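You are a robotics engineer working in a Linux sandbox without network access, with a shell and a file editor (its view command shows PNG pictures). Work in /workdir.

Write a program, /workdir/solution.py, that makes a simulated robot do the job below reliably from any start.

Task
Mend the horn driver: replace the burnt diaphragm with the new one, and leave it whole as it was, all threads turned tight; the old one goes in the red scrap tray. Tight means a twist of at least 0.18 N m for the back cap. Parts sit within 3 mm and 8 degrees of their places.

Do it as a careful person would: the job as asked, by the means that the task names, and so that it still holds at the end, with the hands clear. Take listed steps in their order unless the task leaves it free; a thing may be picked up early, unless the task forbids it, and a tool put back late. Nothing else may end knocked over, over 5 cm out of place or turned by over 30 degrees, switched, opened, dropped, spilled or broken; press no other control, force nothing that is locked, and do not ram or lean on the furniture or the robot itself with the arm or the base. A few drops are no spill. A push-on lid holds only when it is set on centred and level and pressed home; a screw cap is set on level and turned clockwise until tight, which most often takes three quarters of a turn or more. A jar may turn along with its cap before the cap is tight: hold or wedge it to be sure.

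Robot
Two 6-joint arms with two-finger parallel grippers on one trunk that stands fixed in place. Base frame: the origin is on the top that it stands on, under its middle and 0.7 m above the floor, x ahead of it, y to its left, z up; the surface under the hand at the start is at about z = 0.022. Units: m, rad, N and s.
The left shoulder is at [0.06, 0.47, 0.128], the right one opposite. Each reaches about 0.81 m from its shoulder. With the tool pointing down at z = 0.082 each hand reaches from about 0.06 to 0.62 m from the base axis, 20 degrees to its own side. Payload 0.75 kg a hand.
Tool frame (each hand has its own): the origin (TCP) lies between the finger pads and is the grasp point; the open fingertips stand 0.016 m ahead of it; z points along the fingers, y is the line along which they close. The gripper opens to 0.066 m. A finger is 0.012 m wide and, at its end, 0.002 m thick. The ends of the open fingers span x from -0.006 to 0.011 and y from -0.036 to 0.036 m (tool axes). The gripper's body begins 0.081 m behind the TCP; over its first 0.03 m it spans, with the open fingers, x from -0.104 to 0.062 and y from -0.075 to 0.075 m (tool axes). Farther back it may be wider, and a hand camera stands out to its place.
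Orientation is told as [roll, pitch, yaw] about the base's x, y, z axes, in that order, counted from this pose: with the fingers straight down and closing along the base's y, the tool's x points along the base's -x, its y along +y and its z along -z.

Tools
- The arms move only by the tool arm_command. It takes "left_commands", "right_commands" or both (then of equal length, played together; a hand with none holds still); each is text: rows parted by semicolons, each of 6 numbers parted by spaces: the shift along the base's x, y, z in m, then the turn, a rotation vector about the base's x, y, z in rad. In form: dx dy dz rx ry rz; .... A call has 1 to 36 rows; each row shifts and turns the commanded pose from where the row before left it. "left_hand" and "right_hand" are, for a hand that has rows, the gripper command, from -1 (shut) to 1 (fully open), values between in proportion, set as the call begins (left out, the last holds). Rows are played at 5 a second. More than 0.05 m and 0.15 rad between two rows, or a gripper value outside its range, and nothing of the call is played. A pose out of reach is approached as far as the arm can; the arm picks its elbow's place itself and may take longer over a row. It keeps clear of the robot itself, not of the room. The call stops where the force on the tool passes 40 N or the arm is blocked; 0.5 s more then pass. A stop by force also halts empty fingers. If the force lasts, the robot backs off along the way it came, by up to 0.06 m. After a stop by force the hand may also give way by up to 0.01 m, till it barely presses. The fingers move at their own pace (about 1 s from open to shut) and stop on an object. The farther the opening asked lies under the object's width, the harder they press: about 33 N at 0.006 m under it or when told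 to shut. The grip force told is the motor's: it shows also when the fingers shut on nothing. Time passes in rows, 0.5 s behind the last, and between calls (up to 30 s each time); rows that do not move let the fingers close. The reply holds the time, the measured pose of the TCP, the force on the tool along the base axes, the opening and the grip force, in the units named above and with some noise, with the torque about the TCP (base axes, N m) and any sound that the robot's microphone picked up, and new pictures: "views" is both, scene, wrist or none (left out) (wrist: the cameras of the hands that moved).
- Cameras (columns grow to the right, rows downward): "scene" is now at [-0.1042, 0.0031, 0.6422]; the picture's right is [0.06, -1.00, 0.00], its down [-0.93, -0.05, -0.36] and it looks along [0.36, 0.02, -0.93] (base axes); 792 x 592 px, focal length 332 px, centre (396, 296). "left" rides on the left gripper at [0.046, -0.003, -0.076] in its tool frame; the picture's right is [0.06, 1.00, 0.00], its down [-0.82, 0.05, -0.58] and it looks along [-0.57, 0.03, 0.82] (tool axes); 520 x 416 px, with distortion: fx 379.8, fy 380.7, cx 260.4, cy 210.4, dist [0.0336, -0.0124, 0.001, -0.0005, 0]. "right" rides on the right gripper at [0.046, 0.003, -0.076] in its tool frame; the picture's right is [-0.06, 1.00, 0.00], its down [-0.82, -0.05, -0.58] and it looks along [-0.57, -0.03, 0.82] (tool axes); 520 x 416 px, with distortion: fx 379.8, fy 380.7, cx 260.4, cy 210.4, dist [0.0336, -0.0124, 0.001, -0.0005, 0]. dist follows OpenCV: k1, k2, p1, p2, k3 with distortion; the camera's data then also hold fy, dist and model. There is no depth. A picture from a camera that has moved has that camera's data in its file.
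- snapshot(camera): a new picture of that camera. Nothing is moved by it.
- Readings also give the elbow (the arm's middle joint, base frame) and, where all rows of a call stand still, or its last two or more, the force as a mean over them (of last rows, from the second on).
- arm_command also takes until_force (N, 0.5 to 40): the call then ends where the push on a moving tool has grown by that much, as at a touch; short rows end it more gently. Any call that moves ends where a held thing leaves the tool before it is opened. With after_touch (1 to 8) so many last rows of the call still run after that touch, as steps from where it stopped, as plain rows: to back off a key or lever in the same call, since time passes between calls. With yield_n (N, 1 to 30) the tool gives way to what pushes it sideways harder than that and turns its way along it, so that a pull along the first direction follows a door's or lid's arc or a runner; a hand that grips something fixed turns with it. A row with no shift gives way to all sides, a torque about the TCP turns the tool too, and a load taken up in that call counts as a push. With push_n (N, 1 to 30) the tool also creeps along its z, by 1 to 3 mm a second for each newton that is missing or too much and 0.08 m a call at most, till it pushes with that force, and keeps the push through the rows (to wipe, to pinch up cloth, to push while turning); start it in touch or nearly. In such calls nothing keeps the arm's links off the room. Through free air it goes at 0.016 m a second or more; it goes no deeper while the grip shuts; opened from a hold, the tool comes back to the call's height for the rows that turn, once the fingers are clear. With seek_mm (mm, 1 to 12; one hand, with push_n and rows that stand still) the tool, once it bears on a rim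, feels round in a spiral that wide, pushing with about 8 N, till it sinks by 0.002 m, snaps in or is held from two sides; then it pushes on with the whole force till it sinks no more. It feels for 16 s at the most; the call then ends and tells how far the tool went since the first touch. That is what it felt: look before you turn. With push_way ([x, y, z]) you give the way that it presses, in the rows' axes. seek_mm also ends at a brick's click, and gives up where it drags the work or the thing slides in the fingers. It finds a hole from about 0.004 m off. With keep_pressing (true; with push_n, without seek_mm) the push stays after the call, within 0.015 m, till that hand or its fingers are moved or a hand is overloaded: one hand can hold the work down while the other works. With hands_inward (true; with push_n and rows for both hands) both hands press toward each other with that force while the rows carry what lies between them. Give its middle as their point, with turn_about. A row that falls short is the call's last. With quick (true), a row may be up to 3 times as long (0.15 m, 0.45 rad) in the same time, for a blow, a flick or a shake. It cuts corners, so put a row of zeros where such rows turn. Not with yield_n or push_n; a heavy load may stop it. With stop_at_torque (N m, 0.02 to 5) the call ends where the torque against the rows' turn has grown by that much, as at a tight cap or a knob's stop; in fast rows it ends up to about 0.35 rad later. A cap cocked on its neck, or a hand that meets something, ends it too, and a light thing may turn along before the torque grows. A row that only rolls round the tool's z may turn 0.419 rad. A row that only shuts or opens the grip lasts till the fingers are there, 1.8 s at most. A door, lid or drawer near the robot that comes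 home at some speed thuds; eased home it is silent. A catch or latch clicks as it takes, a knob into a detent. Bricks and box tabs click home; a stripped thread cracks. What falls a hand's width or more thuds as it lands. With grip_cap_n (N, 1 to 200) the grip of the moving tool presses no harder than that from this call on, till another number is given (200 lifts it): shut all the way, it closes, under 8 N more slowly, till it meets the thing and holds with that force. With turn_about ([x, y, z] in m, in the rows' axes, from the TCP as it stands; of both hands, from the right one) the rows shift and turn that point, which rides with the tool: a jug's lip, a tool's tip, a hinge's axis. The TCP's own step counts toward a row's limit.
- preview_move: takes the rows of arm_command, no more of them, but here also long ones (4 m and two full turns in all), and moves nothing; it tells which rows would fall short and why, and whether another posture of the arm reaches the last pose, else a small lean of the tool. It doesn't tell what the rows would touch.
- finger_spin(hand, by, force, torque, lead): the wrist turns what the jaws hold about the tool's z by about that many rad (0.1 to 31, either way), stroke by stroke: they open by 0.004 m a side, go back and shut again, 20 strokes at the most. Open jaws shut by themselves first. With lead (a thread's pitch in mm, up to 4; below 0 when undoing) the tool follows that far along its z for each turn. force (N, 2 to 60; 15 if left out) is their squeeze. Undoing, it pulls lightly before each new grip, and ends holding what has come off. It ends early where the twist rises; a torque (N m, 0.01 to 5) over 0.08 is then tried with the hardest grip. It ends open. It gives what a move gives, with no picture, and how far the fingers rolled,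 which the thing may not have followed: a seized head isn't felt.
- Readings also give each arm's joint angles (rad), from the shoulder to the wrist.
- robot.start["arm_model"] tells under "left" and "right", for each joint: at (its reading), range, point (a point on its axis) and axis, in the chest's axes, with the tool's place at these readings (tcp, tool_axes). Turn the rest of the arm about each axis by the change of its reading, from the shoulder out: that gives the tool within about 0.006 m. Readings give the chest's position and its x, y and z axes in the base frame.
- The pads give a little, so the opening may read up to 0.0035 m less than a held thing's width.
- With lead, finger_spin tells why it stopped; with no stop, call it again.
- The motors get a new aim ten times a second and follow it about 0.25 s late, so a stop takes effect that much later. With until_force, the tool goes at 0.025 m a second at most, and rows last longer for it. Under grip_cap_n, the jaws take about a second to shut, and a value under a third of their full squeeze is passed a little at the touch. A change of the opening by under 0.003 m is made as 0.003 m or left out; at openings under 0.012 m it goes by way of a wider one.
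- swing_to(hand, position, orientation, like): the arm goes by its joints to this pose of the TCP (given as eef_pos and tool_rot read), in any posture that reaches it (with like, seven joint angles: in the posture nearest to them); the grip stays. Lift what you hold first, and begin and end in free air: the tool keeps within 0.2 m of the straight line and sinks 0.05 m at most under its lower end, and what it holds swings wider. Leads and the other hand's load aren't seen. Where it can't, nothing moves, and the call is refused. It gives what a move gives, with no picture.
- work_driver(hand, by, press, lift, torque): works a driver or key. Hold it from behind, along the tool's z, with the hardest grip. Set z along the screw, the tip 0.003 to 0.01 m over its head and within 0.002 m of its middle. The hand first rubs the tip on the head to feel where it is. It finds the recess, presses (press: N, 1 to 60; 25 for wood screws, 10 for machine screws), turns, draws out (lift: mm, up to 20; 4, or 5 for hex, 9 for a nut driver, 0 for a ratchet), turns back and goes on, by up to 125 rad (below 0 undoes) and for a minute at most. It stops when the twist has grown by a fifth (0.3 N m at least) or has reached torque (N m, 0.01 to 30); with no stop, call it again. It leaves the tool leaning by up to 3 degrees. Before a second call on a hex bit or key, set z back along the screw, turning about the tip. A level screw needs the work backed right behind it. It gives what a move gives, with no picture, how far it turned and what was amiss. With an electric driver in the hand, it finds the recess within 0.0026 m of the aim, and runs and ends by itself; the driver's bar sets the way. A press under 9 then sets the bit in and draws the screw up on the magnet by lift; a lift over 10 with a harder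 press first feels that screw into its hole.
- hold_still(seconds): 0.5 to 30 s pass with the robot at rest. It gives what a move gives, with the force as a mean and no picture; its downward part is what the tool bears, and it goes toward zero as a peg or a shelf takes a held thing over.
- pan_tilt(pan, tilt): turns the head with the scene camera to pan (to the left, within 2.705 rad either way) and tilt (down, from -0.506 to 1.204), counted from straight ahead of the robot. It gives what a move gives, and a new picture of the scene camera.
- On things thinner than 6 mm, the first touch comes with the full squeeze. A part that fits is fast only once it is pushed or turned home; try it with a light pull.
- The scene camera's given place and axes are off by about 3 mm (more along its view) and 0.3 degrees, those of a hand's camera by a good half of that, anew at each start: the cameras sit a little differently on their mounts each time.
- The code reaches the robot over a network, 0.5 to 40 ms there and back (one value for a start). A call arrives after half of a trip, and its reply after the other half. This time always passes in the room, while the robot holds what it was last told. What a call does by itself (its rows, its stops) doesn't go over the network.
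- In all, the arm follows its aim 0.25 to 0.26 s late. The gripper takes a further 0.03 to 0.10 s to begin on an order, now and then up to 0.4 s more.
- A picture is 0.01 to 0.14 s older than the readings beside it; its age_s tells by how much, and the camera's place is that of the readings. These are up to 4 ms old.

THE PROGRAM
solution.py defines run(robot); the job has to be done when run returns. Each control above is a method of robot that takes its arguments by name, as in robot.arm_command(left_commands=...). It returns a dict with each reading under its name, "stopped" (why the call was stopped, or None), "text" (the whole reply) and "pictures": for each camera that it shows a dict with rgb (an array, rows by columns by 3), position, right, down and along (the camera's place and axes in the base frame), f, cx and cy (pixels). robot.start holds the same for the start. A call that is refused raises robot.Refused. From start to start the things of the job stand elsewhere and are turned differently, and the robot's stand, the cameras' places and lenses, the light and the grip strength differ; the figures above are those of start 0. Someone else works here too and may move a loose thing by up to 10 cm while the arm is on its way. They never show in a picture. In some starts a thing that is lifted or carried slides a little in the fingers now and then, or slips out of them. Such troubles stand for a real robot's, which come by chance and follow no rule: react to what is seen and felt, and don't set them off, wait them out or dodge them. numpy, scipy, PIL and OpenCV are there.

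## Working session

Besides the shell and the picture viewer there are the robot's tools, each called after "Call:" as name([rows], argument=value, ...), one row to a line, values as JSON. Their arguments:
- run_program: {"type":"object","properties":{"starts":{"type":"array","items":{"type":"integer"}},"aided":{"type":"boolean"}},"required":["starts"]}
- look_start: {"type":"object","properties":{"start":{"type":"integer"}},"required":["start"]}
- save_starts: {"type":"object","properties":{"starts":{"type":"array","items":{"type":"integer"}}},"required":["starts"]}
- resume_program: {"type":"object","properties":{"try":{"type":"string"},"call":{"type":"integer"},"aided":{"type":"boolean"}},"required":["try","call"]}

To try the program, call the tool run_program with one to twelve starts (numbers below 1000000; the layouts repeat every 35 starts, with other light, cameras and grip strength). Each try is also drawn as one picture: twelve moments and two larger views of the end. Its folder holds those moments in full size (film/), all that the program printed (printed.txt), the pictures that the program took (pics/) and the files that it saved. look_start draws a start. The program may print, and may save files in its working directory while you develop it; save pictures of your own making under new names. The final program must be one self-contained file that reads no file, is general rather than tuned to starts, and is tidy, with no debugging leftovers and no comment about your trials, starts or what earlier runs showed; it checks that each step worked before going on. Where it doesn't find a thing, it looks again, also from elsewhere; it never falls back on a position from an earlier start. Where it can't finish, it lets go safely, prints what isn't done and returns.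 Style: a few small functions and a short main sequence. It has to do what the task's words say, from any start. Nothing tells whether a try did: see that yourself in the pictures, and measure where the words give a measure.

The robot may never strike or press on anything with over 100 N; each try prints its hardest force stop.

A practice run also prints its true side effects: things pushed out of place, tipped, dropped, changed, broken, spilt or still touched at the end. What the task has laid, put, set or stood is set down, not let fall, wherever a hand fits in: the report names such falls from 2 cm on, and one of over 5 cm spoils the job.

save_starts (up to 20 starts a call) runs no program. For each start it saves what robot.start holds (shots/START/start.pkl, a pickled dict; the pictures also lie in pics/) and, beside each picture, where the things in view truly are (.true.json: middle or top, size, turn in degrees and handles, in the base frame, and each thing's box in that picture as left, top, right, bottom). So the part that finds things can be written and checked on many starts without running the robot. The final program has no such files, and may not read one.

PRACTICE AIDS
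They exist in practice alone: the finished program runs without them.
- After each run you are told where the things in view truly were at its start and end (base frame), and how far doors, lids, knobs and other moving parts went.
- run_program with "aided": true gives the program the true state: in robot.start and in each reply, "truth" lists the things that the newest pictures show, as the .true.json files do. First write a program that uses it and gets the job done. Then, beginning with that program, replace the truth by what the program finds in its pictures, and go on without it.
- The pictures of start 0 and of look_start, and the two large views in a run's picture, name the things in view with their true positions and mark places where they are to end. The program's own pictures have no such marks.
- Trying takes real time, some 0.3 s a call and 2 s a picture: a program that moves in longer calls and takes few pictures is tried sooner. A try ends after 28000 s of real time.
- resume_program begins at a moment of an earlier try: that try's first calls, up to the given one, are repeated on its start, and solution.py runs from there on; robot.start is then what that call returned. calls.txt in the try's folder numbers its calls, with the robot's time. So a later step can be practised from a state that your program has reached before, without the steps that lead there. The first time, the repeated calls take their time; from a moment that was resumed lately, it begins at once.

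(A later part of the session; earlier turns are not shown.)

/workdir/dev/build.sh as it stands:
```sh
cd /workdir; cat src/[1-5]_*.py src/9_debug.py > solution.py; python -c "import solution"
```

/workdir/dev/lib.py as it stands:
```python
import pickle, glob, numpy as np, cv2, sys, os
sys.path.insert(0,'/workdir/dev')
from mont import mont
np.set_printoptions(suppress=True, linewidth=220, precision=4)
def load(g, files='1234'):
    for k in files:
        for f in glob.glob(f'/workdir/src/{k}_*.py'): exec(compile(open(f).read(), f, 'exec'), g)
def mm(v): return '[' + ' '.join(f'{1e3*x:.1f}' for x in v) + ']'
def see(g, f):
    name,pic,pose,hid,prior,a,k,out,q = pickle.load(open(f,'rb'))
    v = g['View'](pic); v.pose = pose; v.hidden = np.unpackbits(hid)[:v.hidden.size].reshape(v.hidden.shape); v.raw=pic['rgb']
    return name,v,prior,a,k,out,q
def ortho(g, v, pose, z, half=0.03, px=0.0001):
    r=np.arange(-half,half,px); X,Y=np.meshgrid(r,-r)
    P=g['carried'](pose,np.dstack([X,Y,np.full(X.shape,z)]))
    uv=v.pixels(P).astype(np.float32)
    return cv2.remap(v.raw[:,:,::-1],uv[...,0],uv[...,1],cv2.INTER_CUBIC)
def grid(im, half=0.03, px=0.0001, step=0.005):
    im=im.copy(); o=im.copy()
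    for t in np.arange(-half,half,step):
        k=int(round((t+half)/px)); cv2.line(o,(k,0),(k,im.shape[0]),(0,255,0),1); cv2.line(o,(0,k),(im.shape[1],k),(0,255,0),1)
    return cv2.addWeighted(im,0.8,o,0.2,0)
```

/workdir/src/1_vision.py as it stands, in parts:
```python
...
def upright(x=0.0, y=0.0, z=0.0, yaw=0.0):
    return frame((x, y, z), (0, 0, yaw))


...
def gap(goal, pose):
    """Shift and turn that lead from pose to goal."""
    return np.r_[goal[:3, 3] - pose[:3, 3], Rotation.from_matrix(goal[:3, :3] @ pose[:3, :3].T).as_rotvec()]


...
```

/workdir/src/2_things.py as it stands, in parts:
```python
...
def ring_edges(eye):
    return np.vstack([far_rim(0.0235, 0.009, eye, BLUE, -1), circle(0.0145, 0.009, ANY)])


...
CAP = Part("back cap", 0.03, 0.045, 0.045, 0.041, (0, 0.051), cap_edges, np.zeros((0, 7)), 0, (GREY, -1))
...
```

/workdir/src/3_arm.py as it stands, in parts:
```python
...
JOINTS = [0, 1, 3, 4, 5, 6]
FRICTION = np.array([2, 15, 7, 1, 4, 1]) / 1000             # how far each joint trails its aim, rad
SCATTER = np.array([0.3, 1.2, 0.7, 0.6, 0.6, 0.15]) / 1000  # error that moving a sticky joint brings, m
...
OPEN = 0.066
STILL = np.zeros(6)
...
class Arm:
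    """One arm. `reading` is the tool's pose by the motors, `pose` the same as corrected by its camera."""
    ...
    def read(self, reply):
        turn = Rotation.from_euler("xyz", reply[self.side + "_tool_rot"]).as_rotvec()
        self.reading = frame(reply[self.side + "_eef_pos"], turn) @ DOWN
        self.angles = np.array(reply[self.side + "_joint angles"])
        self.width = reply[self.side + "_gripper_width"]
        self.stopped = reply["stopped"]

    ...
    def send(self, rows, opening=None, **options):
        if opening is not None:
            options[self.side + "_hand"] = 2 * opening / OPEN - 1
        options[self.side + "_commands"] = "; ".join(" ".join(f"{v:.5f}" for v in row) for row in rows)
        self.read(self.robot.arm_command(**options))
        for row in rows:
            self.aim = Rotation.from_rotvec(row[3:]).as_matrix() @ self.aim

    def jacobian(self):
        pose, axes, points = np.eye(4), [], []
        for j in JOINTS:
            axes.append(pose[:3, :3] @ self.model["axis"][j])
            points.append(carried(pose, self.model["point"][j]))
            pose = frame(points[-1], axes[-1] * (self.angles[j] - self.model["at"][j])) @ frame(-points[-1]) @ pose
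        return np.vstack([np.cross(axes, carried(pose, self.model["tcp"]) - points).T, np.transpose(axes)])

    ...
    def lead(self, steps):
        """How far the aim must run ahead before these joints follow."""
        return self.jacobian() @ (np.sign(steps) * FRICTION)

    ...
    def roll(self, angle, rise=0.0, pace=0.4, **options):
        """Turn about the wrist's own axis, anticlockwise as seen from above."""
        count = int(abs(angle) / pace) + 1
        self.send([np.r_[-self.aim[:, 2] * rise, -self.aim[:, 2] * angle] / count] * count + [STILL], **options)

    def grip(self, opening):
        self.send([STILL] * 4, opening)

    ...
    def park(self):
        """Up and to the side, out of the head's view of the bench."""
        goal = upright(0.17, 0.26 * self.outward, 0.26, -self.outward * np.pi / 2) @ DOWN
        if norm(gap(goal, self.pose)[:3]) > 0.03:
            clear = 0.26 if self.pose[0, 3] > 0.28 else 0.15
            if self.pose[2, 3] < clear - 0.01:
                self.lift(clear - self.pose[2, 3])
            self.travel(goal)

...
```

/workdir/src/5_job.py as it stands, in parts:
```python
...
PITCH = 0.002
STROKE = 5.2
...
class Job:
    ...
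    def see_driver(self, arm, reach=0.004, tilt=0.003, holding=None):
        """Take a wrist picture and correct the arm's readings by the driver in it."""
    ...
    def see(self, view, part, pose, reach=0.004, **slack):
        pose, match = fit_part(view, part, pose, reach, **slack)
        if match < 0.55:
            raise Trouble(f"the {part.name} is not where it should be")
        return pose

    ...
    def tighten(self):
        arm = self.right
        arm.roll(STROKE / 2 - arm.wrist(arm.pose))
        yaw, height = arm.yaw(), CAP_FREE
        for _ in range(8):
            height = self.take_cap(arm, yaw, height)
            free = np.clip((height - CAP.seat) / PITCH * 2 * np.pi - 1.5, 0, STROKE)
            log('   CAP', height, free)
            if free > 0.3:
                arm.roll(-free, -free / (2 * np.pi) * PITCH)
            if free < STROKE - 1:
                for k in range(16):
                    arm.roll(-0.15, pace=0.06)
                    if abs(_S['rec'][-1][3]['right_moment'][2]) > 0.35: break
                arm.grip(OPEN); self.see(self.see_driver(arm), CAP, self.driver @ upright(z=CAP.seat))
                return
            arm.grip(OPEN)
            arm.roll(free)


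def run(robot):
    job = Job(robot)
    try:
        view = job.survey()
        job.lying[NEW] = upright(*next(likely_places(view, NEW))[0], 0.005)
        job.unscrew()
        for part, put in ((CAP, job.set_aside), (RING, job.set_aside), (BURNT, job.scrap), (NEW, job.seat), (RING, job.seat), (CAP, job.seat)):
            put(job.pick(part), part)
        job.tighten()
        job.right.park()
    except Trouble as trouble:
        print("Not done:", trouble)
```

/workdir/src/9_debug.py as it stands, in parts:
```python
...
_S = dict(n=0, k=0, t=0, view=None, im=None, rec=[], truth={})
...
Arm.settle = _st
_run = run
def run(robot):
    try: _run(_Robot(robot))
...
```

View /workdir/dev/z.png

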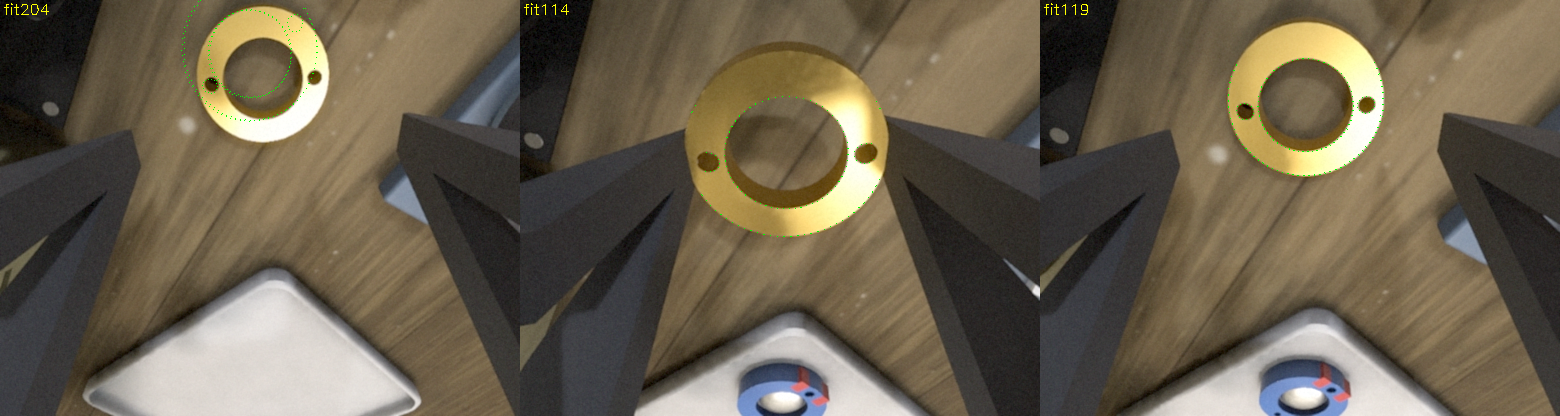

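```bash
cd /workdir; sed -i 's/far_rim(0.0235, 0.009, eye, BLUE, -1)/far_rim(0.0235, 0.009, eye, ANY, 1)/' src/2_things.py; cd dev; paste /tmp/right.txt /tmp/left.txt | expand -t 56; python replay.py '01[345]*/see*_cla.pkl' | awk '{print $1,$3,$5,$6,$7,$8,$9,$10,$12,$14}' | sort -t'>' -k2 | head -14
```

```text
joint 0                                                 joint 0
  dir 1 rev  (0.5, 6) n 93 short 0.1 sd 2.6               dir 1 rev  (0.5, 6) n 20 short -0.2 sd 1.7
  dir 1 rev  (6, 25) n 9 short 1.6 sd 2.5                 dir 1 rev  (6, 25) n 1 short -2.4 sd 0.0
  dir -1 rev  (0.5, 6) n 150 short -0.0 sd 1.7            dir -1 rev  (0.5, 6) n 29 short 0.1 sd 1.9
  dir -1 rev  (6, 25) n 2 short 0.6 sd 1.1                dir -1 rev  (6, 25) n 1 short 0.0 sd 0.0
joint 1                                                 joint 1
  dir 1 rev  (0.5, 6) n 8 short 1.7 sd 1.5                dir 1 rev  (0.5, 6) n 1 short 5.2 sd 0.0
  dir 1 rev  (6, 25) n 10 short 2.2 sd 7.0                dir -1 rev  (6, 25) n 1 short 12.9 sd 0.0
  dir 1 rev  (25, 999) n 21 short 1.4 sd 5.5              dir -1 rev  (25, 999) n 7 short -0.0 sd 5.4
  dir -1 rev  (6, 25) n 10 short 2.8 sd 4.4             joint 2
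  dir -1 rev  (25, 999) n 38 short 2.3 sd 5.2             dir 1 rev  (0.5, 6) n 3 short -3.5 sd 2.8
joint 2                                                   dir 1 rev  (6, 25) n 2 short -4.1 sd 1.9
  dir 1 rev  (0.5, 6) n 19 short -3.7 sd 2.7              dir 1 rev  (25, 999) n 5 short -2.1 sd 3.2
  dir 1 rev  (6, 25) n 18 short -2.7 sd 4.6               dir -1 rev  (0.5, 6) n 9 short -1.2 sd 3.7
  dir 1 rev  (25, 999) n 28 short -1.5 sd 4.6             dir -1 rev  (6, 25) n 1 short -7.6 sd 0.0
  dir -1 rev  (0.5, 6) n 51 short -1.1 sd 3.9             dir -1 rev  (25, 999) n 8 short -4.3 sd 3.1
  dir -1 rev  (6, 25) n 28 short 0.1 sd 5.3             joint 3
  dir -1 rev  (25, 999) n 42 short -3.0 sd 4.9            dir 1 rev  (6, 25) n 1 short 4.1 sd 0.0
joint 3                                                   dir 1 rev  (25, 999) n 1 short 0.0 sd 0.0
  dir 1 rev  (0.5, 6) n 2 short 0.1 sd 1.8                dir -1 rev  (6, 25) n 2 short -1.6 sd 1.5
  dir 1 rev  (6, 25) n 5 short 2.2 sd 2.4                 dir -1 rev  (25, 999) n 1 short 0.4 sd 0.0
  dir 1 rev  (25, 999) n 2 short 3.9 sd 0.2             joint 4
  dir -1 rev  (0.5, 6) n 6 short -1.4 sd 2.6              dir 1 rev  (0.5, 6) n 4 short 0.5 sd 3.3
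  dir -1 rev  (6, 25) n 19 short 3.8 sd 9.5               dir 1 rev  (6, 25) n 6 short -3.2 sd 3.2
  dir -1 rev  (25, 999) n 1 short 1.1 sd 0.0              dir 1 rev  (25, 999) n 8 short 0.1 sd 4.0
joint 4                                                   dir -1 rev  (0.5, 6) n 9 short -2.5 sd 3.9
  dir 1 rev  (0.5, 6) n 35 short -1.5 sd 4.3              dir -1 rev  (6, 25) n 4 short -1.4 sd 1.3
  dir 1 rev  (6, 25) n 40 short -0.2 sd 4.3               dir -1 rev  (25, 999) n 7 short 0.1 sd 2.6
  dir 1 rev  (25, 999) n 38 short -0.9 sd 4.8           
  dir -1 rev  (0.5, 6) n 26 short -1.7 sd 3.3           
  dir -1 rev  (6, 25) n 21 short -4.9 sd 3.8            
  dir -1 rev  (25, 999) n 36 short -0.9 sd 3.9          
013_start3/see117_cla 0.62->0.66 [0.3 1.9 -4.0 -2.6 -38.3 -28.5] 27.3 99
015_start3/see107_cla 0.92->0.79 [-0.1 -0.0 -0.1 -4.3 -2.3 -2.0] 63.9 120
015_start3/see260_cla 0.86->0.80 [-0.3 -0.5 -0.1 -6.7 -16.7 1.1] 63.9 125
013_start0/see109_cla 0.69->0.81 [0.2 -0.1 -0.5 -1.3 -8.2 2.1] 63.5 118
014_start3/see088_cla 0.80->0.83 [-0.1 -0.1 -0.7 -4.9 -9.1 4.4] 63.3 157
014_start3/see092_cla 0.87->0.83 [-0.3 -0.1 -0.2 0.7 -2.4 -2.1] 63.8 120
014_start8/see095_cla 0.98->0.84 [-0.2 0.1 -0.4 -0.6 -11.0 -0.6] 63.6 125
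015_start8/see104_cla 0.83->0.84 [-0.4 -0.1 -1.0 -6.7 -10.7 2.8] 63.0 160
015_start3/see102_cla 0.82->0.86 [-0.1 -0.1 -0.4 -5.3 -4.6 2.3] 63.6 160
015_start0/see102_cla 0.97->0.87 [-0.2 -0.1 -0.3 -0.8 -0.9 -0.4] 63.7 117
015_start8/see108_cla 0.96->0.87 [-0.5 0.1 -0.5 -0.2 2.2 -2.5] 63.5 123
015_start8/see252_cla 0.92->0.88 [-0.1 -0.4 -0.3 4.6 -2.1 -4.8] 63.7 131
014_start8/see091_cla 0.89->0.88 [-0.3 -0.0 -1.1 -1.0 -2.5 1.3] 62.9 163
014_start0/see097_cla 0.97->0.89 [-0.2 -0.0 -0.2 1.1 0.9 -2.3] 63.8 119
```

```bash
cd /workdir; python - <<'EOF'
s=open('src/3_arm.py').read()
s=s.replace('[2, 15, 7, 1, 4, 1]) / 1000            ','[2, 16, 6, 1.5, 3, 1]) / 1000          ')
s=s.replace('''    def grip(self''','''    def bear(self, depth):
        """Aim this much lower (or higher), with the joints' friction taken up."""
        shift = np.array([0, 0, -depth, 0, 0, 0])
        self.send([shift + self.lead(np.linalg.solve(self.jacobian(), shift))])

    def grip(self''')
open('src/3_arm.py','w').write(s)
s=open('src/5_job.py').read()
a=s.index('            if free > 0.3:'); b=s.index('def run(robot)')
s=s[:a]+'''            arm.bear(0.002)
            if free > 0.3:
                arm.roll(-free, -free / (2 * np.pi) * PITCH)
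            if free < STROKE - 1:
                for k in range(int((STROKE - free) / 0.08)):
                    arm.send([np.r_[0, 0, 0, arm.aim[:, 2] * 0.08], STILL, STILL, STILL])
                    if abs(_S['rec'][-1][3]['right_moment'][2]) > 0.45: break
                arm.bear(-0.002)
                arm.grip(OPEN); self.see(self.see_driver(arm), CAP, self.driver @ upright(z=CAP.seat))
                return
            arm.bear(-0.002)
            arm.grip(OPEN)
            arm.roll(free)


'''+s[b:]
open('src/5_job.py','w').write(s)
s=open('src/3_arm.py').read()
s=s.replace('''        if norm(gap(goal, self.pose)[:3]) > 0.03:
            clear''','''        if norm(gap(goal, self.pose)[:3]) > 0.03:
            clear''')
open('src/3_arm.py','w').write(s)
s=open('src/9_debug.py').read()
s=s.replace('''_run = run
''','''_park = Arm.park
def _pa(self):
    _park(self)
    if _S['n'] > 20: _pk.dump(self.robot.snapshot(camera='scene')['pictures']['scene'], open(f"scene{_S['n']:03d}.pkl", 'wb'))
Arm.park = _pa
_run = run
''')
open('src/9_debug.py','w').write(s)
EOF
sh dev/build.sh
```

```text
(no output)
```

Call:
run_program(starts=[0,1,2,4,5,6,7,9,10,11], aided=true)

```text
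start 0: the program ran to its end; ended at 541 s after 373 calls; force stops 0; side effects: none; picture: runs/016_start0/film.png
truly, at the start (base frame, m): new diaphragm middle [0.179, 0.133, 0.01], turned -109.0 degrees; back cap middle [0.14, -0.05, 0.067], turned -90.0 degrees; scrap top [0.091, -0.221, 0.004], turned -114.0 degrees; radio volume knob middle [0.341, 0.11, 0.106], turned to 0.0 degrees (shut 0.0, open 270.0); radio tuning knob middle [0.341, 0.133, 0.106], turned to 0.0 degrees (shut 0.0, open 270.0); radio tone knob middle [0.341, 0.156, 0.106], turned to 0.0 degrees (shut 0.0, open 270.0); amplifier board middle [0.356, -0.003, 0.066], turned -90.0 degrees; blue amplifier lead middle [0.401, 0.009, 0.054]; three-inch woofer middle [0.399, -0.056, 0.067], turned -78.0 degrees; subwoofer cabinet middle [0.407, -0.373, 0.109], turned -54.0 degrees; small transformer middle [0.468, -0.007, 0.063], turned -132.0 degrees; terminal tag middle [0.364, -0.082, 0.051], turned -40.0 degrees; square speaker box middle [0.405, -0.047, 0.026], turned -90.0 degrees; short cream wire middle [0.409, -0.099, 0.051], turned -90.0 degrees; red crocodile clip middle [0.482, -0.046, 0.053], turned 118.0 degrees; portable radio middle [0.365, 0.196, 0.057], turned -90.0 degrees
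truly, at the end (base frame, m): new diaphragm middle [0.14, -0.049, 0.059], turned -90.0 degrees; back cap middle [0.14, -0.05, 0.067], turned 124.0 degrees; burnt diaphragm middle [0.089, -0.221, 0.009], turned -130.0 degrees; scrap top [0.091, -0.221, 0.004], turned -114.0 degrees; radio tone knob middle [0.341, 0.156, 0.106], turned to 0.0 degrees (shut 0.0, open 270.0); radio tuning knob middle [0.341, 0.133, 0.106], turned to 0.0 degrees (shut 0.0, open 270.0); white parts tray middle [0.158, 0.181, 0.007], turned -109.0 degrees; red scrap tray middle [0.091, -0.221, 0.013], turned -114.0 degrees; radio volume knob middle [0.341, 0.11, 0.106], turned to 0.0 degrees (shut 0.0, open 270.0); black rubber strip middle [0.248, -0.349, 0.002], turned -89.0 degrees; portable radio middle [0.365, 0.196, 0.057], turned -90.0 degrees; pink repair ticket middle [0.29, -0.338, 0.001], its own corners [[0.301, -0.302, 0.0], [0.252, -0.337, 0.0], [0.279, -0.374, 0.0], [0.327, -0.339, 0.0]], 100% lying open; subwoofer cabinet middle [0.407, -0.373, 0.109], turned -54.0 degrees; horn driver magnet middle [0.14, -0.05, 0.036], turned -90.0 degrees; blue cable hank middle [0.433, 0.256, 0.062], turned -90.0 degrees; new four-inch woofer middle [0.31, 0.45, 0.024], turned -90.0 degrees
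truly, parts that move: radio volume knob turns from 0 (shut) to 270 (open) degrees: 0 at the start, 0 to 0 on the way, 0 at the end; radio tuning knob turns from 0 (shut) to 270 (open) degrees: 0 at the start, 0 to 0 on the way, 0 at the end; radio tone knob turns from 0 (shut) to 270 (open) degrees: 0 at the start, 0 to 0 on the way, 0 at the end; right bench drawer slides from 0 (shut) to 280 (open) mm: 0 at the start, 0 to 0 on the way, 0 at the end; left bench drawer slides from 0 (shut) to 280 (open) mm: 0 at the start, 0 to 0 on the way, 0 at the end

start 1: the program ran to its end; ended at 519 s after 356 calls; force stops 0; side effects: none; picture: runs/016_start1/film.png
truly, at the start (base frame, m): new diaphragm middle [0.14, 0.127, 0.01], turned -118.0 degrees; back cap middle [0.14, -0.05, 0.067], turned -90.0 degrees; scrap top [0.098, -0.233, 0.004], turned -58.0 degrees; radio volume knob middle [0.341, 0.11, 0.106], turned to 0.0 degrees (shut 0.0, open 270.0); radio tuning knob middle [0.341, 0.133, 0.106], turned to 0.0 degrees (shut 0.0, open 270.0); radio tone knob middle [0.341, 0.156, 0.106], turned to 0.0 degrees (shut 0.0, open 270.0); amplifier board middle [0.356, -0.003, 0.066], turned -90.0 degrees; radio mode slider middle [0.34, 0.195, 0.104], slid to 0.0 (shut 0.0, open 0.012); blue amplifier lead middle [0.401, 0.009, 0.054]; three-inch woofer middle [0.399, -0.056, 0.067], turned -78.0 degrees; terminal tag middle [0.364, -0.082, 0.051], turned -40.0 degrees; small transformer middle [0.468, -0.007, 0.063], turned -132.0 degrees; portable radio middle [0.365, 0.196, 0.057], turned -90.0 degrees; subwoofer cabinet middle [0.407, -0.373, 0.109], turned -54.0 degrees; square speaker box middle [0.405, -0.047, 0.026], turned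 -90.0 degrees; short cream wire middle [0.409, -0.099, 0.051], turned -90.0 degrees
truly, at the end (base frame, m): new diaphragm middle [0.14, -0.05, 0.059], turned -90.0 degrees; back cap middle [0.14, -0.05, 0.067], turned -4.0 degrees; burnt diaphragm middle [0.098, -0.231, 0.009], turned -132.0 degrees; scrap top [0.098, -0.233, 0.004], turned -58.0 degrees; radio tone knob middle [0.341, 0.156, 0.106], turned to 0.0 degrees (shut 0.0, open 270.0); radio tuning knob middle [0.341, 0.133, 0.106], turned to 0.0 degrees (shut 0.0, open 270.0); red scrap tray middle [0.098, -0.233, 0.013], turned -58.0 degrees; white parts tray middle [0.126, 0.177, 0.007], turned -118.0 degrees; radio volume knob middle [0.341, 0.11, 0.106], turned to 0.0 degrees (shut 0.0, open 270.0); black rubber strip middle [0.248, -0.349, 0.002], turned -89.0 degrees; pink repair ticket middle [0.29, -0.338, 0.001], its own corners [[0.301, -0.302, 0.0], [0.253, -0.337, 0.0], [0.279, -0.374, 0.0], [0.327, -0.339, 0.0]], 100% lying open; portable radio middle [0.365, 0.196, 0.057], turned -90.0 degrees; subwoofer cabinet middle [0.407, -0.373, 0.109], turned -54.0 degrees; horn driver magnet middle [0.14, -0.05, 0.036], turned -90.0 degrees; blue cable hank middle [0.433, 0.256, 0.062], turned -90.0 degrees; terminal tag middle [0.364, -0.082, 0.051], turned -40.0 degrees
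truly, parts that move: radio volume knob turns from 0 (shut) to 270 (open) degrees: 0 at the start, 0 to 0 on the way, 0 at the end; radio tuning knob turns from 0 (shut) to 270 (open) degrees: 0 at the start, 0 to 0 on the way, 0 at the end; radio tone knob turns from 0 (shut) to 270 (open) degrees: 0 at the start, 0 to 0 on the way, 0 at the end; radio mode slider slides from 0 (shut) to 12 (open) mm: 0 at the start, 0 to 0 on the way, 0 at the end; right bench drawer slides from 0 (shut) to 280 (open) mm: 0 at the start, 0 to 0 on the way, 0 at the end; left bench drawer slides from 0 (shut) to 280 (open) mm: 0 at the start, 0 to 0 on the way, 0 at the end

start 2: the program ran to its end; ended at 520 s after 367 calls; force stops 0; side effects: none; picture: runs/016_start2/film.png
truly, at the start (base frame, m): new diaphragm middle [0.175, 0.116, 0.01], turned -104.0 degrees; back cap middle [0.14, -0.05, 0.067], turned -90.0 degrees; scrap top [0.157, -0.252, 0.004], turned -98.0 degrees; new four-inch woofer middle [0.31, 0.45, 0.024], turned -90.0 degrees; insulating tape middle [0.43, 0.52, 0.01], turned -90.0 degrees; sanding block middle [0.45, 0.605, 0.015], turned 0.0 degrees; screw dish middle [0.29, 0.585, 0.01], turned -90.0 degrees; blue cable hank middle [0.433, 0.256, 0.062], turned -90.0 degrees; hand brush middle [0.615, 0.522, 0.039], turned -90.0 degrees; subwoofer cabinet middle [0.407, -0.373, 0.109], turned -54.0 degrees; radio cord middle [0.585, 0.384, 0.013]; portable radio middle [0.365, 0.196, 0.057], turned -90.0 degrees; black speaker wire middle [0.409, -0.242, 0.024]; red speaker wire middle [0.409, -0.246, 0.024]; radio tone knob middle [0.341, 0.156, 0.106], turned to 0.0 degrees (shut 0.0, open 270.0); radio plug middle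 [0.726, 0.45, 0.12], turned -90.0 degrees
truly, at the end (base frame, m): new diaphragm middle [0.139, -0.051, 0.059], turned -89.0 degrees; back cap middle [0.139, -0.051, 0.067], turned -1.0 degrees; burnt diaphragm middle [0.156, -0.254, 0.009], turned -144.0 degrees; scrap top [0.157, -0.252, 0.004], turned -98.0 degrees; radio tone knob middle [0.341, 0.156, 0.106], turned to 0.0 degrees (shut 0.0, open 270.0); red scrap tray middle [0.157, -0.252, 0.013], turned -98.0 degrees; radio tuning knob middle [0.341, 0.133, 0.106], turned to 0.0 degrees (shut 0.0, open 270.0); radio volume knob middle [0.341, 0.11, 0.106], turned to 0.0 degrees (shut 0.0, open 270.0); white parts tray middle [0.15, 0.161, 0.007], turned -104.0 degrees; black rubber strip middle [0.248, -0.349, 0.002], turned -89.0 degrees; pink repair ticket middle [0.29, -0.338, 0.001], its own corners [[0.301, -0.302, 0.0], [0.252, -0.337, 0.0], [0.279, -0.374, 0.0], [0.327, -0.339, 0.0]], 100% lying open; portable radio middle [0.365, 0.196, 0.057], turned -90.0 degrees; subwoofer cabinet middle [0.407, -0.373, 0.109], turned -54.0 degrees; blue cable hank middle [0.433, 0.256, 0.062], turned -90.0 degrees; horn driver magnet middle [0.139, -0.051, 0.036], turned -89.0 degrees; black speaker wire middle [0.409, -0.242, 0.024]
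truly, parts that move: radio tone knob turns from 0 (shut) to 270 (open) degrees: 0 at the start, 0 to 0 on the way, 0 at the end; radio tuning knob turns from 0 (shut) to 270 (open) degrees: 0 at the start, 0 to 0 on the way, 0 at the end; radio volume knob turns from 0 (shut) to 270 (open) degrees: 0 at the start, 0 to 0 on the way, 0 at the end; right bench drawer slides from 0 (shut) to 280 (open) mm: 0 at the start, 0 to 0 on the way, 0 at the end; left bench drawer slides from 0 (shut) to 280 (open) mm: 0 at the start, 0 to 0 on the way, 0 at the end

start 4: the program ran to its end; ended at 247 s after 166 calls; force stops 0; side effects: none; picture: runs/016_start4/film.png
truly, at the start (base frame, m): new diaphragm middle [0.134, 0.13, 0.01], turned -107.0 degrees; back cap middle [0.14, -0.05, 0.067], turned -90.0 degrees; scrap top [0.127, -0.25, 0.004], turned -81.0 degrees; radio volume knob middle [0.341, 0.11, 0.106], turned to 0.0 degrees (shut 0.0, open 270.0); subwoofer cabinet middle [0.407, -0.373, 0.109], turned -54.0 degrees; radio tuning knob middle [0.341, 0.133, 0.106], turned to 0.0 degrees (shut 0.0, open 270.0); amplifier board middle [0.356, -0.003, 0.066], turned -90.0 degrees; radio tone knob middle [0.341, 0.156, 0.106], turned to 0.0 degrees (shut 0.0, open 270.0); three-inch woofer middle [0.399, -0.056, 0.067], turned -78.0 degrees; blue amplifier lead middle [0.401, 0.009, 0.054]; terminal tag middle [0.364, -0.082, 0.051], turned -40.0 degrees; pink repair ticket middle [0.29, -0.338, 0.001], its own corners [[0.301, -0.302, 0.0], [0.252, -0.337, 0.0], [0.279, -0.374, 0.0], [0.327, -0.339, 0.0]], 100% lying open; black rubber strip middle [0.248, -0.349, 0.002], turned -89.0 degrees; red speaker wire middle [0.409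, -0.246, 0.024]; black speaker wire middle [0.409, -0.242, 0.024]; small transformer middle [0.468, -0.007, 0.063], turned -132.0 degrees
truly, at the end (base frame, m): new diaphragm middle [0.098, 0.167, 0.01], turned -103.0 degrees; clamp ring middle [0.258, -0.006, 0.005], turned -145.0 degrees; back cap middle [0.26, -0.094, 0.023], turned -28.0 degrees; burnt diaphragm middle [0.128, -0.25, 0.009], turned -138.0 degrees; scrap top [0.127, -0.25, 0.004], turned -81.0 degrees; white parts tray middle [0.111, 0.177, 0.007], turned -107.0 degrees; horn driver magnet middle [0.14, -0.05, 0.036], turned -90.0 degrees; radio tuning knob middle [0.341, 0.133, 0.106], turned to 0.0 degrees (shut 0.0, open 270.0); radio volume knob middle [0.341, 0.11, 0.106], turned to 0.0 degrees (shut 0.0, open 270.0); radio tone knob middle [0.341, 0.156, 0.106], turned to 0.0 degrees (shut 0.0, open 270.0); left bench drawer middle [0.125, 0.32, -0.103], slid to 0.0 (shut 0.0, open 0.28); portable radio middle [0.365, 0.196, 0.057], turned -90.0 degrees; red scrap tray middle [0.127, -0.25, 0.013], turned -81.0 degrees; amplifier board middle [0.356, -0.003, 0.066], turned -90.0 degrees; black rubber strip middle [0.248, -0.349, 0.002], turned -89.0 degrees; right bench drawer middle [0.125, -0.12, -0.103], slid to 0.0 (shut 0.0, open 0.28)
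truly, parts that move: radio volume knob turns from 0 (shut) to 270 (open) degrees: 0 at the start, 0 to 0 on the way, 0 at the end; radio tuning knob turns from 0 (shut) to 270 (open) degrees: 0 at the start, 0 to 0 on the way, 0 at the end; radio tone knob turns from 0 (shut) to 270 (open) degrees: 0 at the start, 0 to 0 on the way, 0 at the end; right bench drawer slides from 0 (shut) to 280 (open) mm: 0 at the start, 0 to 0 on the way, 0 at the end; radio mode slider slides from 0 (shut) to 12 (open) mm: 0 at the start, 0 to 0 on the way, 0 at the end; left bench drawer slides from 0 (shut) to 280 (open) mm: 0 at the start, 0 to 0 on the way, 0 at the end
Not done: the new diaphragm is not where it should be

start 5: the program ran to its end; ended at 586 s after 411 calls; force stops 0; side effects: none; picture: runs/016_start5/film.png
truly, at the start (base frame, m): new diaphragm middle [0.186, 0.146, 0.01], turned -68.0 degrees; back cap middle [0.14, -0.05, 0.067], turned -90.0 degrees; scrap top [0.1, -0.26, 0.004], turned -66.0 degrees; new four-inch woofer middle [0.31, 0.45, 0.024], turned -90.0 degrees; insulating tape middle [0.43, 0.52, 0.01], turned -90.0 degrees; sanding block middle [0.45, 0.605, 0.015], turned 0.0 degrees; screw dish middle [0.29, 0.585, 0.01], turned -90.0 degrees; subwoofer cabinet middle [0.407, -0.373, 0.109], turned -54.0 degrees; blue cable hank middle [0.433, 0.256, 0.062], turned -90.0 degrees; hand brush middle [0.615, 0.522, 0.039], turned -90.0 degrees; radio cord middle [0.585, 0.384, 0.013]; pink repair ticket middle [0.29, -0.338, 0.001], its own corners [[0.301, -0.302, 0.0], [0.253, -0.337, 0.0], [0.279, -0.374, 0.0], [0.327, -0.339, 0.0]], 100% lying open; portable radio middle [0.365, 0.196, 0.057], turned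 -90.0 degrees; black speaker wire middle [0.409, -0.242, 0.024]; red speaker wire middle [0.409, -0.246, 0.024]; black rubber strip middle [0.248, -0.349, 0.002], turned -89.0 degrees
truly, at the end (base frame, m): new diaphragm middle [0.14, -0.05, 0.059], turned -90.0 degrees; back cap middle [0.14, -0.05, 0.067], turned 171.0 degrees; burnt diaphragm middle [0.101, -0.261, 0.009], turned -133.0 degrees; scrap top [0.1, -0.26, 0.004], turned -66.0 degrees; radio tone knob middle [0.341, 0.156, 0.106], turned to 0.0 degrees (shut 0.0, open 270.0); radio tuning knob middle [0.341, 0.133, 0.106], turned to 0.0 degrees (shut 0.0, open 270.0); red scrap tray middle [0.1, -0.26, 0.013], turned -66.0 degrees; radio volume knob middle [0.341, 0.11, 0.106], turned to 0.0 degrees (shut 0.0, open 270.0); white parts tray middle [0.139, 0.169, 0.007], turned -68.0 degrees; black rubber strip middle [0.248, -0.349, 0.002], turned -89.0 degrees; portable radio middle [0.365, 0.196, 0.057], turned -90.0 degrees; pink repair ticket middle [0.29, -0.338, 0.001], its own corners [[0.301, -0.302, 0.0], [0.253, -0.337, 0.0], [0.279, -0.374, 0.0], [0.327, -0.339, 0.0]], 100% lying open; subwoofer cabinet middle [0.407, -0.373, 0.109], turned -54.0 degrees; horn driver magnet middle [0.14, -0.05, 0.036], turned -90.0 degrees; blue cable hank middle [0.433, 0.256, 0.062], turned -90.0 degrees; new four-inch woofer middle [0.31, 0.45, 0.024], turned -90.0 degrees
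truly, parts that move: radio tone knob turns from 0 (shut) to 270 (open) degrees: 0 at the start, 0 to 0 on the way, 0 at the end; radio tuning knob turns from 0 (shut) to 270 (open) degrees: 0 at the start, 0 to 0 on the way, 0 at the end; radio volume knob turns from 0 (shut) to 270 (open) degrees: 0 at the start, 0 to 0 on the way, 0 at the end; right bench drawer slides from 0 (shut) to 280 (open) mm: 0 at the start, 0 to 0 on the way, 0 at the end; radio mode slider slides from 0 (shut) to 12 (open) mm: 0 at the start, 0 to 0 on the way, 0 at the end; left bench drawer slides from 0 (shut) to 280 (open) mm: 0 at the start, 0 to 0 on the way, 0 at the end

start 6: the program ran to its end; ended at 546 s after 381 calls; force stops 0; side effects: none; picture: runs/016_start6/film.png
truly, at the start (base frame, m): new diaphragm middle [0.193, 0.136, 0.01], turned -82.0 degrees; back cap middle [0.14, -0.05, 0.067], turned -90.0 degrees; scrap top [0.126, -0.244, 0.004], turned -99.0 degrees; subwoofer cabinet middle [0.407, -0.373, 0.109], turned -54.0 degrees; radio volume knob middle [0.341, 0.11, 0.106], turned to 0.0 degrees (shut 0.0, open 270.0); radio tuning knob middle [0.341, 0.133, 0.106], turned to 0.0 degrees (shut 0.0, open 270.0); radio tone knob middle [0.341, 0.156, 0.106], turned to 0.0 degrees (shut 0.0, open 270.0); amplifier board middle [0.356, -0.003, 0.066], turned -90.0 degrees; radio mode slider middle [0.34, 0.195, 0.104], slid to 0.0 (shut 0.0, open 0.012); blue amplifier lead middle [0.401, 0.009, 0.054]; three-inch woofer middle [0.399, -0.056, 0.067], turned -78.0 degrees; terminal tag middle [0.364, -0.082, 0.051], turned -40.0 degrees; red speaker wire middle [0.409, -0.246, 0.024]; black speaker wire middle [0.409, -0.242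, 0.024]; small transformer middle [0.468, -0.007, 0.063], turned -132.0 degrees; portable radio middle [0.365, 0.196, 0.057], turned -90.0 degrees
truly, at the end (base frame, m): new diaphragm middle [0.14, -0.05, 0.059], turned -91.0 degrees; back cap middle [0.14, -0.05, 0.067], turned 80.0 degrees; burnt diaphragm middle [0.124, -0.242, 0.009], turned -139.0 degrees; scrap top [0.126, -0.244, 0.004], turned -99.0 degrees; radio tone knob middle [0.341, 0.156, 0.106], turned to 0.0 degrees (shut 0.0, open 270.0); red scrap tray middle [0.126, -0.244, 0.013], turned -99.0 degrees; radio tuning knob middle [0.341, 0.133, 0.106], turned to 0.0 degrees (shut 0.0, open 270.0); radio volume knob middle [0.341, 0.11, 0.106], turned to 0.0 degrees (shut 0.0, open 270.0); white parts tray middle [0.153, 0.169, 0.007], turned -82.0 degrees; black rubber strip middle [0.248, -0.349, 0.002], turned -89.0 degrees; pink repair ticket middle [0.29, -0.338, 0.001], its own corners [[0.301, -0.302, 0.0], [0.252, -0.337, 0.0], [0.279, -0.374, 0.0], [0.327, -0.339, 0.0]], 100% lying open; portable radio middle [0.365, 0.196, 0.057], turned -90.0 degrees; subwoofer cabinet middle [0.407, -0.373, 0.109], turned -54.0 degrees; horn driver magnet middle [0.14, -0.05, 0.036], turned -91.0 degrees; blue cable hank middle [0.433, 0.256, 0.062], turned -90.0 degrees; terminal tag middle [0.364, -0.082, 0.051], turned -40.0 degrees
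truly, parts that move: radio volume knob turns from 0 (shut) to 270 (open) degrees: 0 at the start, 0 to 0 on the way, 0 at the end; radio tuning knob turns from 0 (shut) to 270 (open) degrees: 0 at the start, 0 to 0 on the way, 0 at the end; radio tone knob turns from 0 (shut) to 270 (open) degrees: 0 at the start, 0 to 0 on the way, 0 at the end; radio mode slider slides from 0 (shut) to 12 (open) mm: 0 at the start, 0 to 0 on the way, 0 at the end; right bench drawer slides from 0 (shut) to 280 (open) mm: 0 at the start, 0 to 0 on the way, 0 at the end; left bench drawer slides from 0 (shut) to 280 (open) mm: 0 at the start, 0 to 0 on the way, 0 at the end

start 7: the program ran to its end; ended at 310 s after 213 calls; force stops 0; side effects: none; picture: runs/016_start7/film.png
truly, at the start (base frame, m): new diaphragm middle [0.157, 0.139, 0.01], turned -105.0 degrees; back cap middle [0.14, -0.05, 0.067], turned -90.0 degrees; scrap top [0.074, -0.237, 0.004], turned -107.0 degrees; radio volume knob middle [0.341, 0.11, 0.106], turned to 0.0 degrees (shut 0.0, open 270.0); radio tuning knob middle [0.341, 0.133, 0.106], turned to 0.0 degrees (shut 0.0, open 270.0); radio tone knob middle [0.341, 0.156, 0.106], turned to 0.0 degrees (shut 0.0, open 270.0); amplifier board middle [0.356, -0.003, 0.066], turned -90.0 degrees; radio mode slider middle [0.34, 0.195, 0.104], slid to 0.0 (shut 0.0, open 0.012); blue amplifier lead middle [0.401, 0.009, 0.054]; three-inch woofer middle [0.399, -0.056, 0.067], turned -78.0 degrees; terminal tag middle [0.364, -0.082, 0.051], turned -40.0 degrees; subwoofer cabinet middle [0.407, -0.373, 0.109], turned -54.0 degrees; small transformer middle [0.468, -0.007, 0.063], turned -132.0 degrees; portable radio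 middle [0.365, 0.196, 0.057], turned -90.0 degrees; square speaker box middle [0.405, -0.047, 0.026], turned -90.0 degrees; short cream wire middle [0.409, -0.099, 0.051], turned -90.0 degrees
truly, at the end (base frame, m): new diaphragm middle [0.14, -0.05, 0.059], turned -90.0 degrees; clamp ring middle [0.256, -0.008, 0.005], turned -146.0 degrees; back cap middle [0.259, -0.093, 0.023], turned 101.0 degrees; burnt diaphragm middle [0.073, -0.237, 0.009], turned -126.0 degrees; scrap top [0.074, -0.237, 0.004], turned -107.0 degrees; horn driver magnet middle [0.14, -0.05, 0.036], turned -90.0 degrees; radio volume knob middle [0.341, 0.11, 0.106], turned to 0.0 degrees (shut 0.0, open 270.0); square speaker box middle [0.405, -0.047, 0.026], turned -90.0 degrees; radio tuning knob middle [0.341, 0.133, 0.106], turned to 0.0 degrees (shut 0.0, open 270.0); radio tone knob middle [0.341, 0.156, 0.106], turned to 0.0 degrees (shut 0.0, open 270.0); small transformer middle [0.468, -0.007, 0.063], turned -132.0 degrees; white parts tray middle [0.133, 0.185, 0.007], turned -105.0 degrees; right bench drawer middle [0.125, -0.12, -0.103], slid to 0.0 (shut 0.0, open 0.28); portable radio middle [0.365, 0.196, 0.057], turned -90.0 degrees; black speaker wire middle [0.409, -0.242, 0.024]; red speaker wire middle [0.409, -0.246, 0.024]
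truly, parts that move: radio volume knob turns from 0 (shut) to 270 (open) degrees: 0 at the start, 0 to 0 on the way, 0 at the end; radio tuning knob turns from 0 (shut) to 270 (open) degrees: 0 at the start, 0 to 0 on the way, 0 at the end; radio tone knob turns from 0 (shut) to 270 (open) degrees: 0 at the start, 0 to 0 on the way, 0 at the end; radio mode slider slides from 0 (shut) to 12 (open) mm: 0 at the start, 0 to 0 on the way, 0 at the end; right bench drawer slides from 0 (shut) to 280 (open) mm: 0 at the start, 0 to 0 on the way, 0 at the end; left bench drawer slides from 0 (shut) to 280 (open) mm: 0 at the start, 0 to 0 on the way, 0 at the end
Not done: the clamp ring is not where it should be

start 9: the program ran to its end; ended at 520 s after 370 calls; force stops 0; side effects: none; picture: runs/016_start9/film.png
truly, at the start (base frame, m): new diaphragm middle [0.162, 0.147, 0.01], turned -81.0 degrees; back cap middle [0.14, -0.05, 0.067], turned -90.0 degrees; scrap top [0.069, -0.248, 0.004], turned -69.0 degrees; radio volume knob middle [0.341, 0.11, 0.106], turned to 0.0 degrees (shut 0.0, open 270.0); amplifier board middle [0.356, -0.003, 0.066], turned -90.0 degrees; subwoofer cabinet middle [0.407, -0.373, 0.109], turned -54.0 degrees; radio tuning knob middle [0.341, 0.133, 0.106], turned to 0.0 degrees (shut 0.0, open 270.0); three-inch woofer middle [0.399, -0.056, 0.067], turned -78.0 degrees; terminal tag middle [0.364, -0.082, 0.051], turned -40.0 degrees; blue amplifier lead middle [0.401, 0.009, 0.054]; radio tone knob middle [0.341, 0.156, 0.106], turned to 0.0 degrees (shut 0.0, open 270.0); square speaker box middle [0.405, -0.047, 0.026], turned -90.0 degrees; small transformer middle [0.468, -0.007, 0.063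], turned -132.0 degrees; horn driver magnet middle [0.14, -0.05, 0.036], turned -90.0 degrees; pink repair ticket middle [0.29, -0.338, 0.001], its own corners [[0.301, -0.302, 0.0], [0.252, -0.337, 0.0], [0.279, -0.374, 0.0], [0.327, -0.339, 0.0]], 100% lying open; red crocodile clip middle [0.482, -0.046, 0.053], turned 118.0 degrees
truly, at the end (base frame, m): new diaphragm middle [0.14, -0.05, 0.059], turned -90.0 degrees; back cap middle [0.14, -0.05, 0.067], turned 65.0 degrees; burnt diaphragm middle [0.069, -0.243, 0.009], turned -122.0 degrees; scrap top [0.069, -0.248, 0.004], turned -69.0 degrees; radio tone knob middle [0.341, 0.156, 0.106], turned to 0.0 degrees (shut 0.0, open 270.0); radio tuning knob middle [0.341, 0.133, 0.106], turned to 0.0 degrees (shut 0.0, open 270.0); radio volume knob middle [0.341, 0.11, 0.106], turned to 0.0 degrees (shut 0.0, open 270.0); red scrap tray middle [0.069, -0.248, 0.013], turned -69.0 degrees; white parts tray middle [0.122, 0.179, 0.007], turned -81.0 degrees; black rubber strip middle [0.248, -0.349, 0.002], turned -89.0 degrees; portable radio middle [0.365, 0.196, 0.057], turned -90.0 degrees; pink repair ticket middle [0.29, -0.338, 0.001], its own corners [[0.301, -0.302, 0.0], [0.252, -0.337, 0.0], [0.279, -0.374, 0.0], [0.327, -0.339, 0.0]], 100% lying open; subwoofer cabinet middle [0.407, -0.373, 0.109], turned -54.0 degrees; blue cable hank middle [0.433, 0.256, 0.062], turned -90.0 degrees; horn driver magnet middle [0.14, -0.05, 0.036], turned -90.0 degrees; black speaker wire middle [0.409, -0.242, 0.024]
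truly, parts that move: radio volume knob turns from 0 (shut) to 270 (open) degrees: 0 at the start, 0 to 0 on the way, 0 at the end; radio tuning knob turns from 0 (shut) to 270 (open) degrees: 0 at the start, 0 to 0 on the way, 0 at the end; radio tone knob turns from 0 (shut) to 270 (open) degrees: 0 at the start, 0 to 0 on the way, 0 at the end; right bench drawer slides from 0 (shut) to 280 (open) mm: 0 at the start, 0 to 0 on the way, 0 at the end; radio mode slider slides from 0 (shut) to 12 (open) mm: 0 at the start, 0 to 0 on the way, 0 at the end; left bench drawer slides from 0 (shut) to 280 (open) mm: 0 at the start, 0 to 0 on the way, 0 at the end

start 10: the program ran to its end; ended at 557 s after 390 calls; force stops 0; side effects: none; picture: runs/016_start10/film.png
truly, at the start (base frame, m): new diaphragm middle [0.142, 0.187, 0.01], turned -80.0 degrees; back cap middle [0.14, 0.0, 0.067], turned -90.0 degrees; scrap top [0.158, -0.178, 0.004], turned -81.0 degrees; radio volume knob middle [0.341, 0.16, 0.106], turned to 0.0 degrees (shut 0.0, open 270.0); radio tuning knob middle [0.341, 0.183, 0.106], turned to 0.0 degrees (shut 0.0, open 270.0); radio tone knob middle [0.341, 0.206, 0.106], turned to 0.0 degrees (shut 0.0, open 270.0); radio mode slider middle [0.34, 0.245, 0.104], slid to 0.0 (shut 0.0, open 0.012); amplifier board middle [0.356, 0.047, 0.066], turned -90.0 degrees; blue amplifier lead middle [0.401, 0.059, 0.054]; three-inch woofer middle [0.399, -0.006, 0.067], turned -78.0 degrees; terminal tag middle [0.364, -0.032, 0.051], turned -40.0 degrees; short cream wire middle [0.409, -0.049, 0.051], turned -90.0 degrees; small transformer middle [0.468, 0.043, 0.063], turned -132.0 degrees; portable radio middle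 [0.365, 0.246, 0.057], turned -90.0 degrees; black speaker wire middle [0.409, -0.192, 0.024]; red speaker wire middle [0.409, -0.196, 0.024]
truly, at the end (base frame, m): new diaphragm middle [0.14, 0.0, 0.059], turned -90.0 degrees; back cap middle [0.14, 0.0, 0.067], turned -3.0 degrees; burnt diaphragm middle [0.157, -0.176, 0.009], turned -141.0 degrees; scrap top [0.158, -0.178, 0.004], turned -81.0 degrees; radio tone knob middle [0.341, 0.206, 0.106], turned to 0.0 degrees (shut 0.0, open 270.0); radio tuning knob middle [0.341, 0.183, 0.106], turned to 0.0 degrees (shut 0.0, open 270.0); radio volume knob middle [0.341, 0.16, 0.106], turned to 0.0 degrees (shut 0.0, open 270.0); red scrap tray middle [0.158, -0.178, 0.013], turned -81.0 degrees; white parts tray middle [0.101, 0.219, 0.007], turned -80.0 degrees; black rubber strip middle [0.248, -0.299, 0.002], turned -89.0 degrees; pink repair ticket middle [0.29, -0.288, 0.001], its own corners [[0.301, -0.252, 0.0], [0.252, -0.287, 0.0], [0.279, -0.324, 0.0], [0.327, -0.289, 0.0]], 100% lying open; portable radio middle [0.365, 0.246, 0.057], turned -90.0 degrees; subwoofer cabinet middle [0.407, -0.323, 0.109], turned -54.0 degrees; blue cable hank middle [0.433, 0.306, 0.062], turned -90.0 degrees; amplifier board middle [0.356, 0.047, 0.066], turned -90.0 degrees; black speaker wire middle [0.409, -0.192, 0.024]
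truly, parts that move: radio volume knob turns from 0 (shut) to 270 (open) degrees: 0 at the start, 0 to 0 on the way, 0 at the end; radio tuning knob turns from 0 (shut) to 270 (open) degrees: 0 at the start, 0 to 0 on the way, 0 at the end; radio tone knob turns from 0 (shut) to 270 (open) degrees: 0 at the start, 0 to 0 on the way, 0 at the end; radio mode slider slides from 0 (shut) to 12 (open) mm: 0 at the start, 0 to 0 on the way, 0 at the end; right bench drawer slides from 0 (shut) to 280 (open) mm: 0 at the start, 0 to 0 on the way, 0 at the end; left bench drawer slides from 0 (shut) to 280 (open) mm: 0 at the start, 0 to 0 on the way, 0 at the end

start 11: the program ran to its end; ended at 542 s after 384 calls; force stops 0; side effects: none; picture: runs/016_start11/film.png
truly, at the start (base frame, m): new diaphragm middle [0.137, 0.134, 0.01], turned -118.0 degrees; back cap middle [0.14, -0.05, 0.067], turned -90.0 degrees; scrap top [0.083, -0.227, 0.004], turned -76.0 degrees; radio volume knob middle [0.341, 0.11, 0.106], turned to 0.0 degrees (shut 0.0, open 270.0); radio tuning knob middle [0.341, 0.133, 0.106], turned to 0.0 degrees (shut 0.0, open 270.0); subwoofer cabinet middle [0.407, -0.373, 0.109], turned -54.0 degrees; amplifier board middle [0.356, -0.003, 0.066], turned -90.0 degrees; radio tone knob middle [0.341, 0.156, 0.106], turned to 0.0 degrees (shut 0.0, open 270.0); blue amplifier lead middle [0.401, 0.009, 0.054]; three-inch woofer middle [0.399, -0.056, 0.067], turned -78.0 degrees; radio mode slider middle [0.34, 0.195, 0.104], slid to 0.0 (shut 0.0, open 0.012); terminal tag middle [0.364, -0.082, 0.051], turned -40.0 degrees; square speaker box middle [0.405, -0.047, 0.026], turned -90.0 degrees; small transformer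 middle [0.468, -0.007, 0.063], turned -132.0 degrees; portable radio middle [0.365, 0.196, 0.057], turned -90.0 degrees; horn driver magnet middle [0.14, -0.05, 0.036], turned -90.0 degrees
truly, at the end (base frame, m): new diaphragm middle [0.14, -0.05, 0.059], turned -90.0 degrees; back cap middle [0.14, -0.05, 0.067], turned 99.0 degrees; burnt diaphragm middle [0.078, -0.22, 0.009], turned -127.0 degrees; scrap top [0.083, -0.227, 0.004], turned -76.0 degrees; radio tone knob middle [0.341, 0.156, 0.106], turned to 0.0 degrees (shut 0.0, open 270.0); radio tuning knob middle [0.341, 0.133, 0.106], turned to 0.0 degrees (shut 0.0, open 270.0); white parts tray middle [0.124, 0.184, 0.007], turned -118.0 degrees; radio volume knob middle [0.341, 0.11, 0.106], turned to 0.0 degrees (shut 0.0, open 270.0); red scrap tray middle [0.083, -0.227, 0.013], turned -76.0 degrees; black rubber strip middle [0.248, -0.349, 0.002], turned -89.0 degrees; portable radio middle [0.365, 0.196, 0.057], turned -90.0 degrees; pink repair ticket middle [0.29, -0.338, 0.001], its own corners [[0.301, -0.302, 0.0], [0.252, -0.337, 0.0], [0.279, -0.374, 0.0], [0.327, -0.339, 0.0]], 100% lying open; subwoofer cabinet middle [0.407, -0.373, 0.109], turned -54.0 degrees; blue cable hank middle [0.433, 0.256, 0.062], turned -90.0 degrees; horn driver magnet middle [0.14, -0.05, 0.036], turned -90.0 degrees; new four-inch woofer middle [0.31, 0.45, 0.024], turned -90.0 degrees
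truly, parts that move: radio volume knob turns from 0 (shut) to 270 (open) degrees: 0 at the start, 0 to 0 on the way, 0 at the end; radio tuning knob turns from 0 (shut) to 270 (open) degrees: 0 at the start, 0 to 0 on the way, 0 at the end; radio tone knob turns from 0 (shut) to 270 (open) degrees: 0 at the start, 0 to 0 on the way, 0 at the end; radio mode slider slides from 0 (shut) to 12 (open) mm: 0 at the start, 0 to 0 on the way, 0 at the end; right bench drawer slides from 0 (shut) to 280 (open) mm: 0 at the start, 0 to 0 on the way, 0 at the end; left bench drawer slides from 0 (shut) to 280 (open) mm: 0 at the start, 0 to 0 on the way, 0 at the end
```

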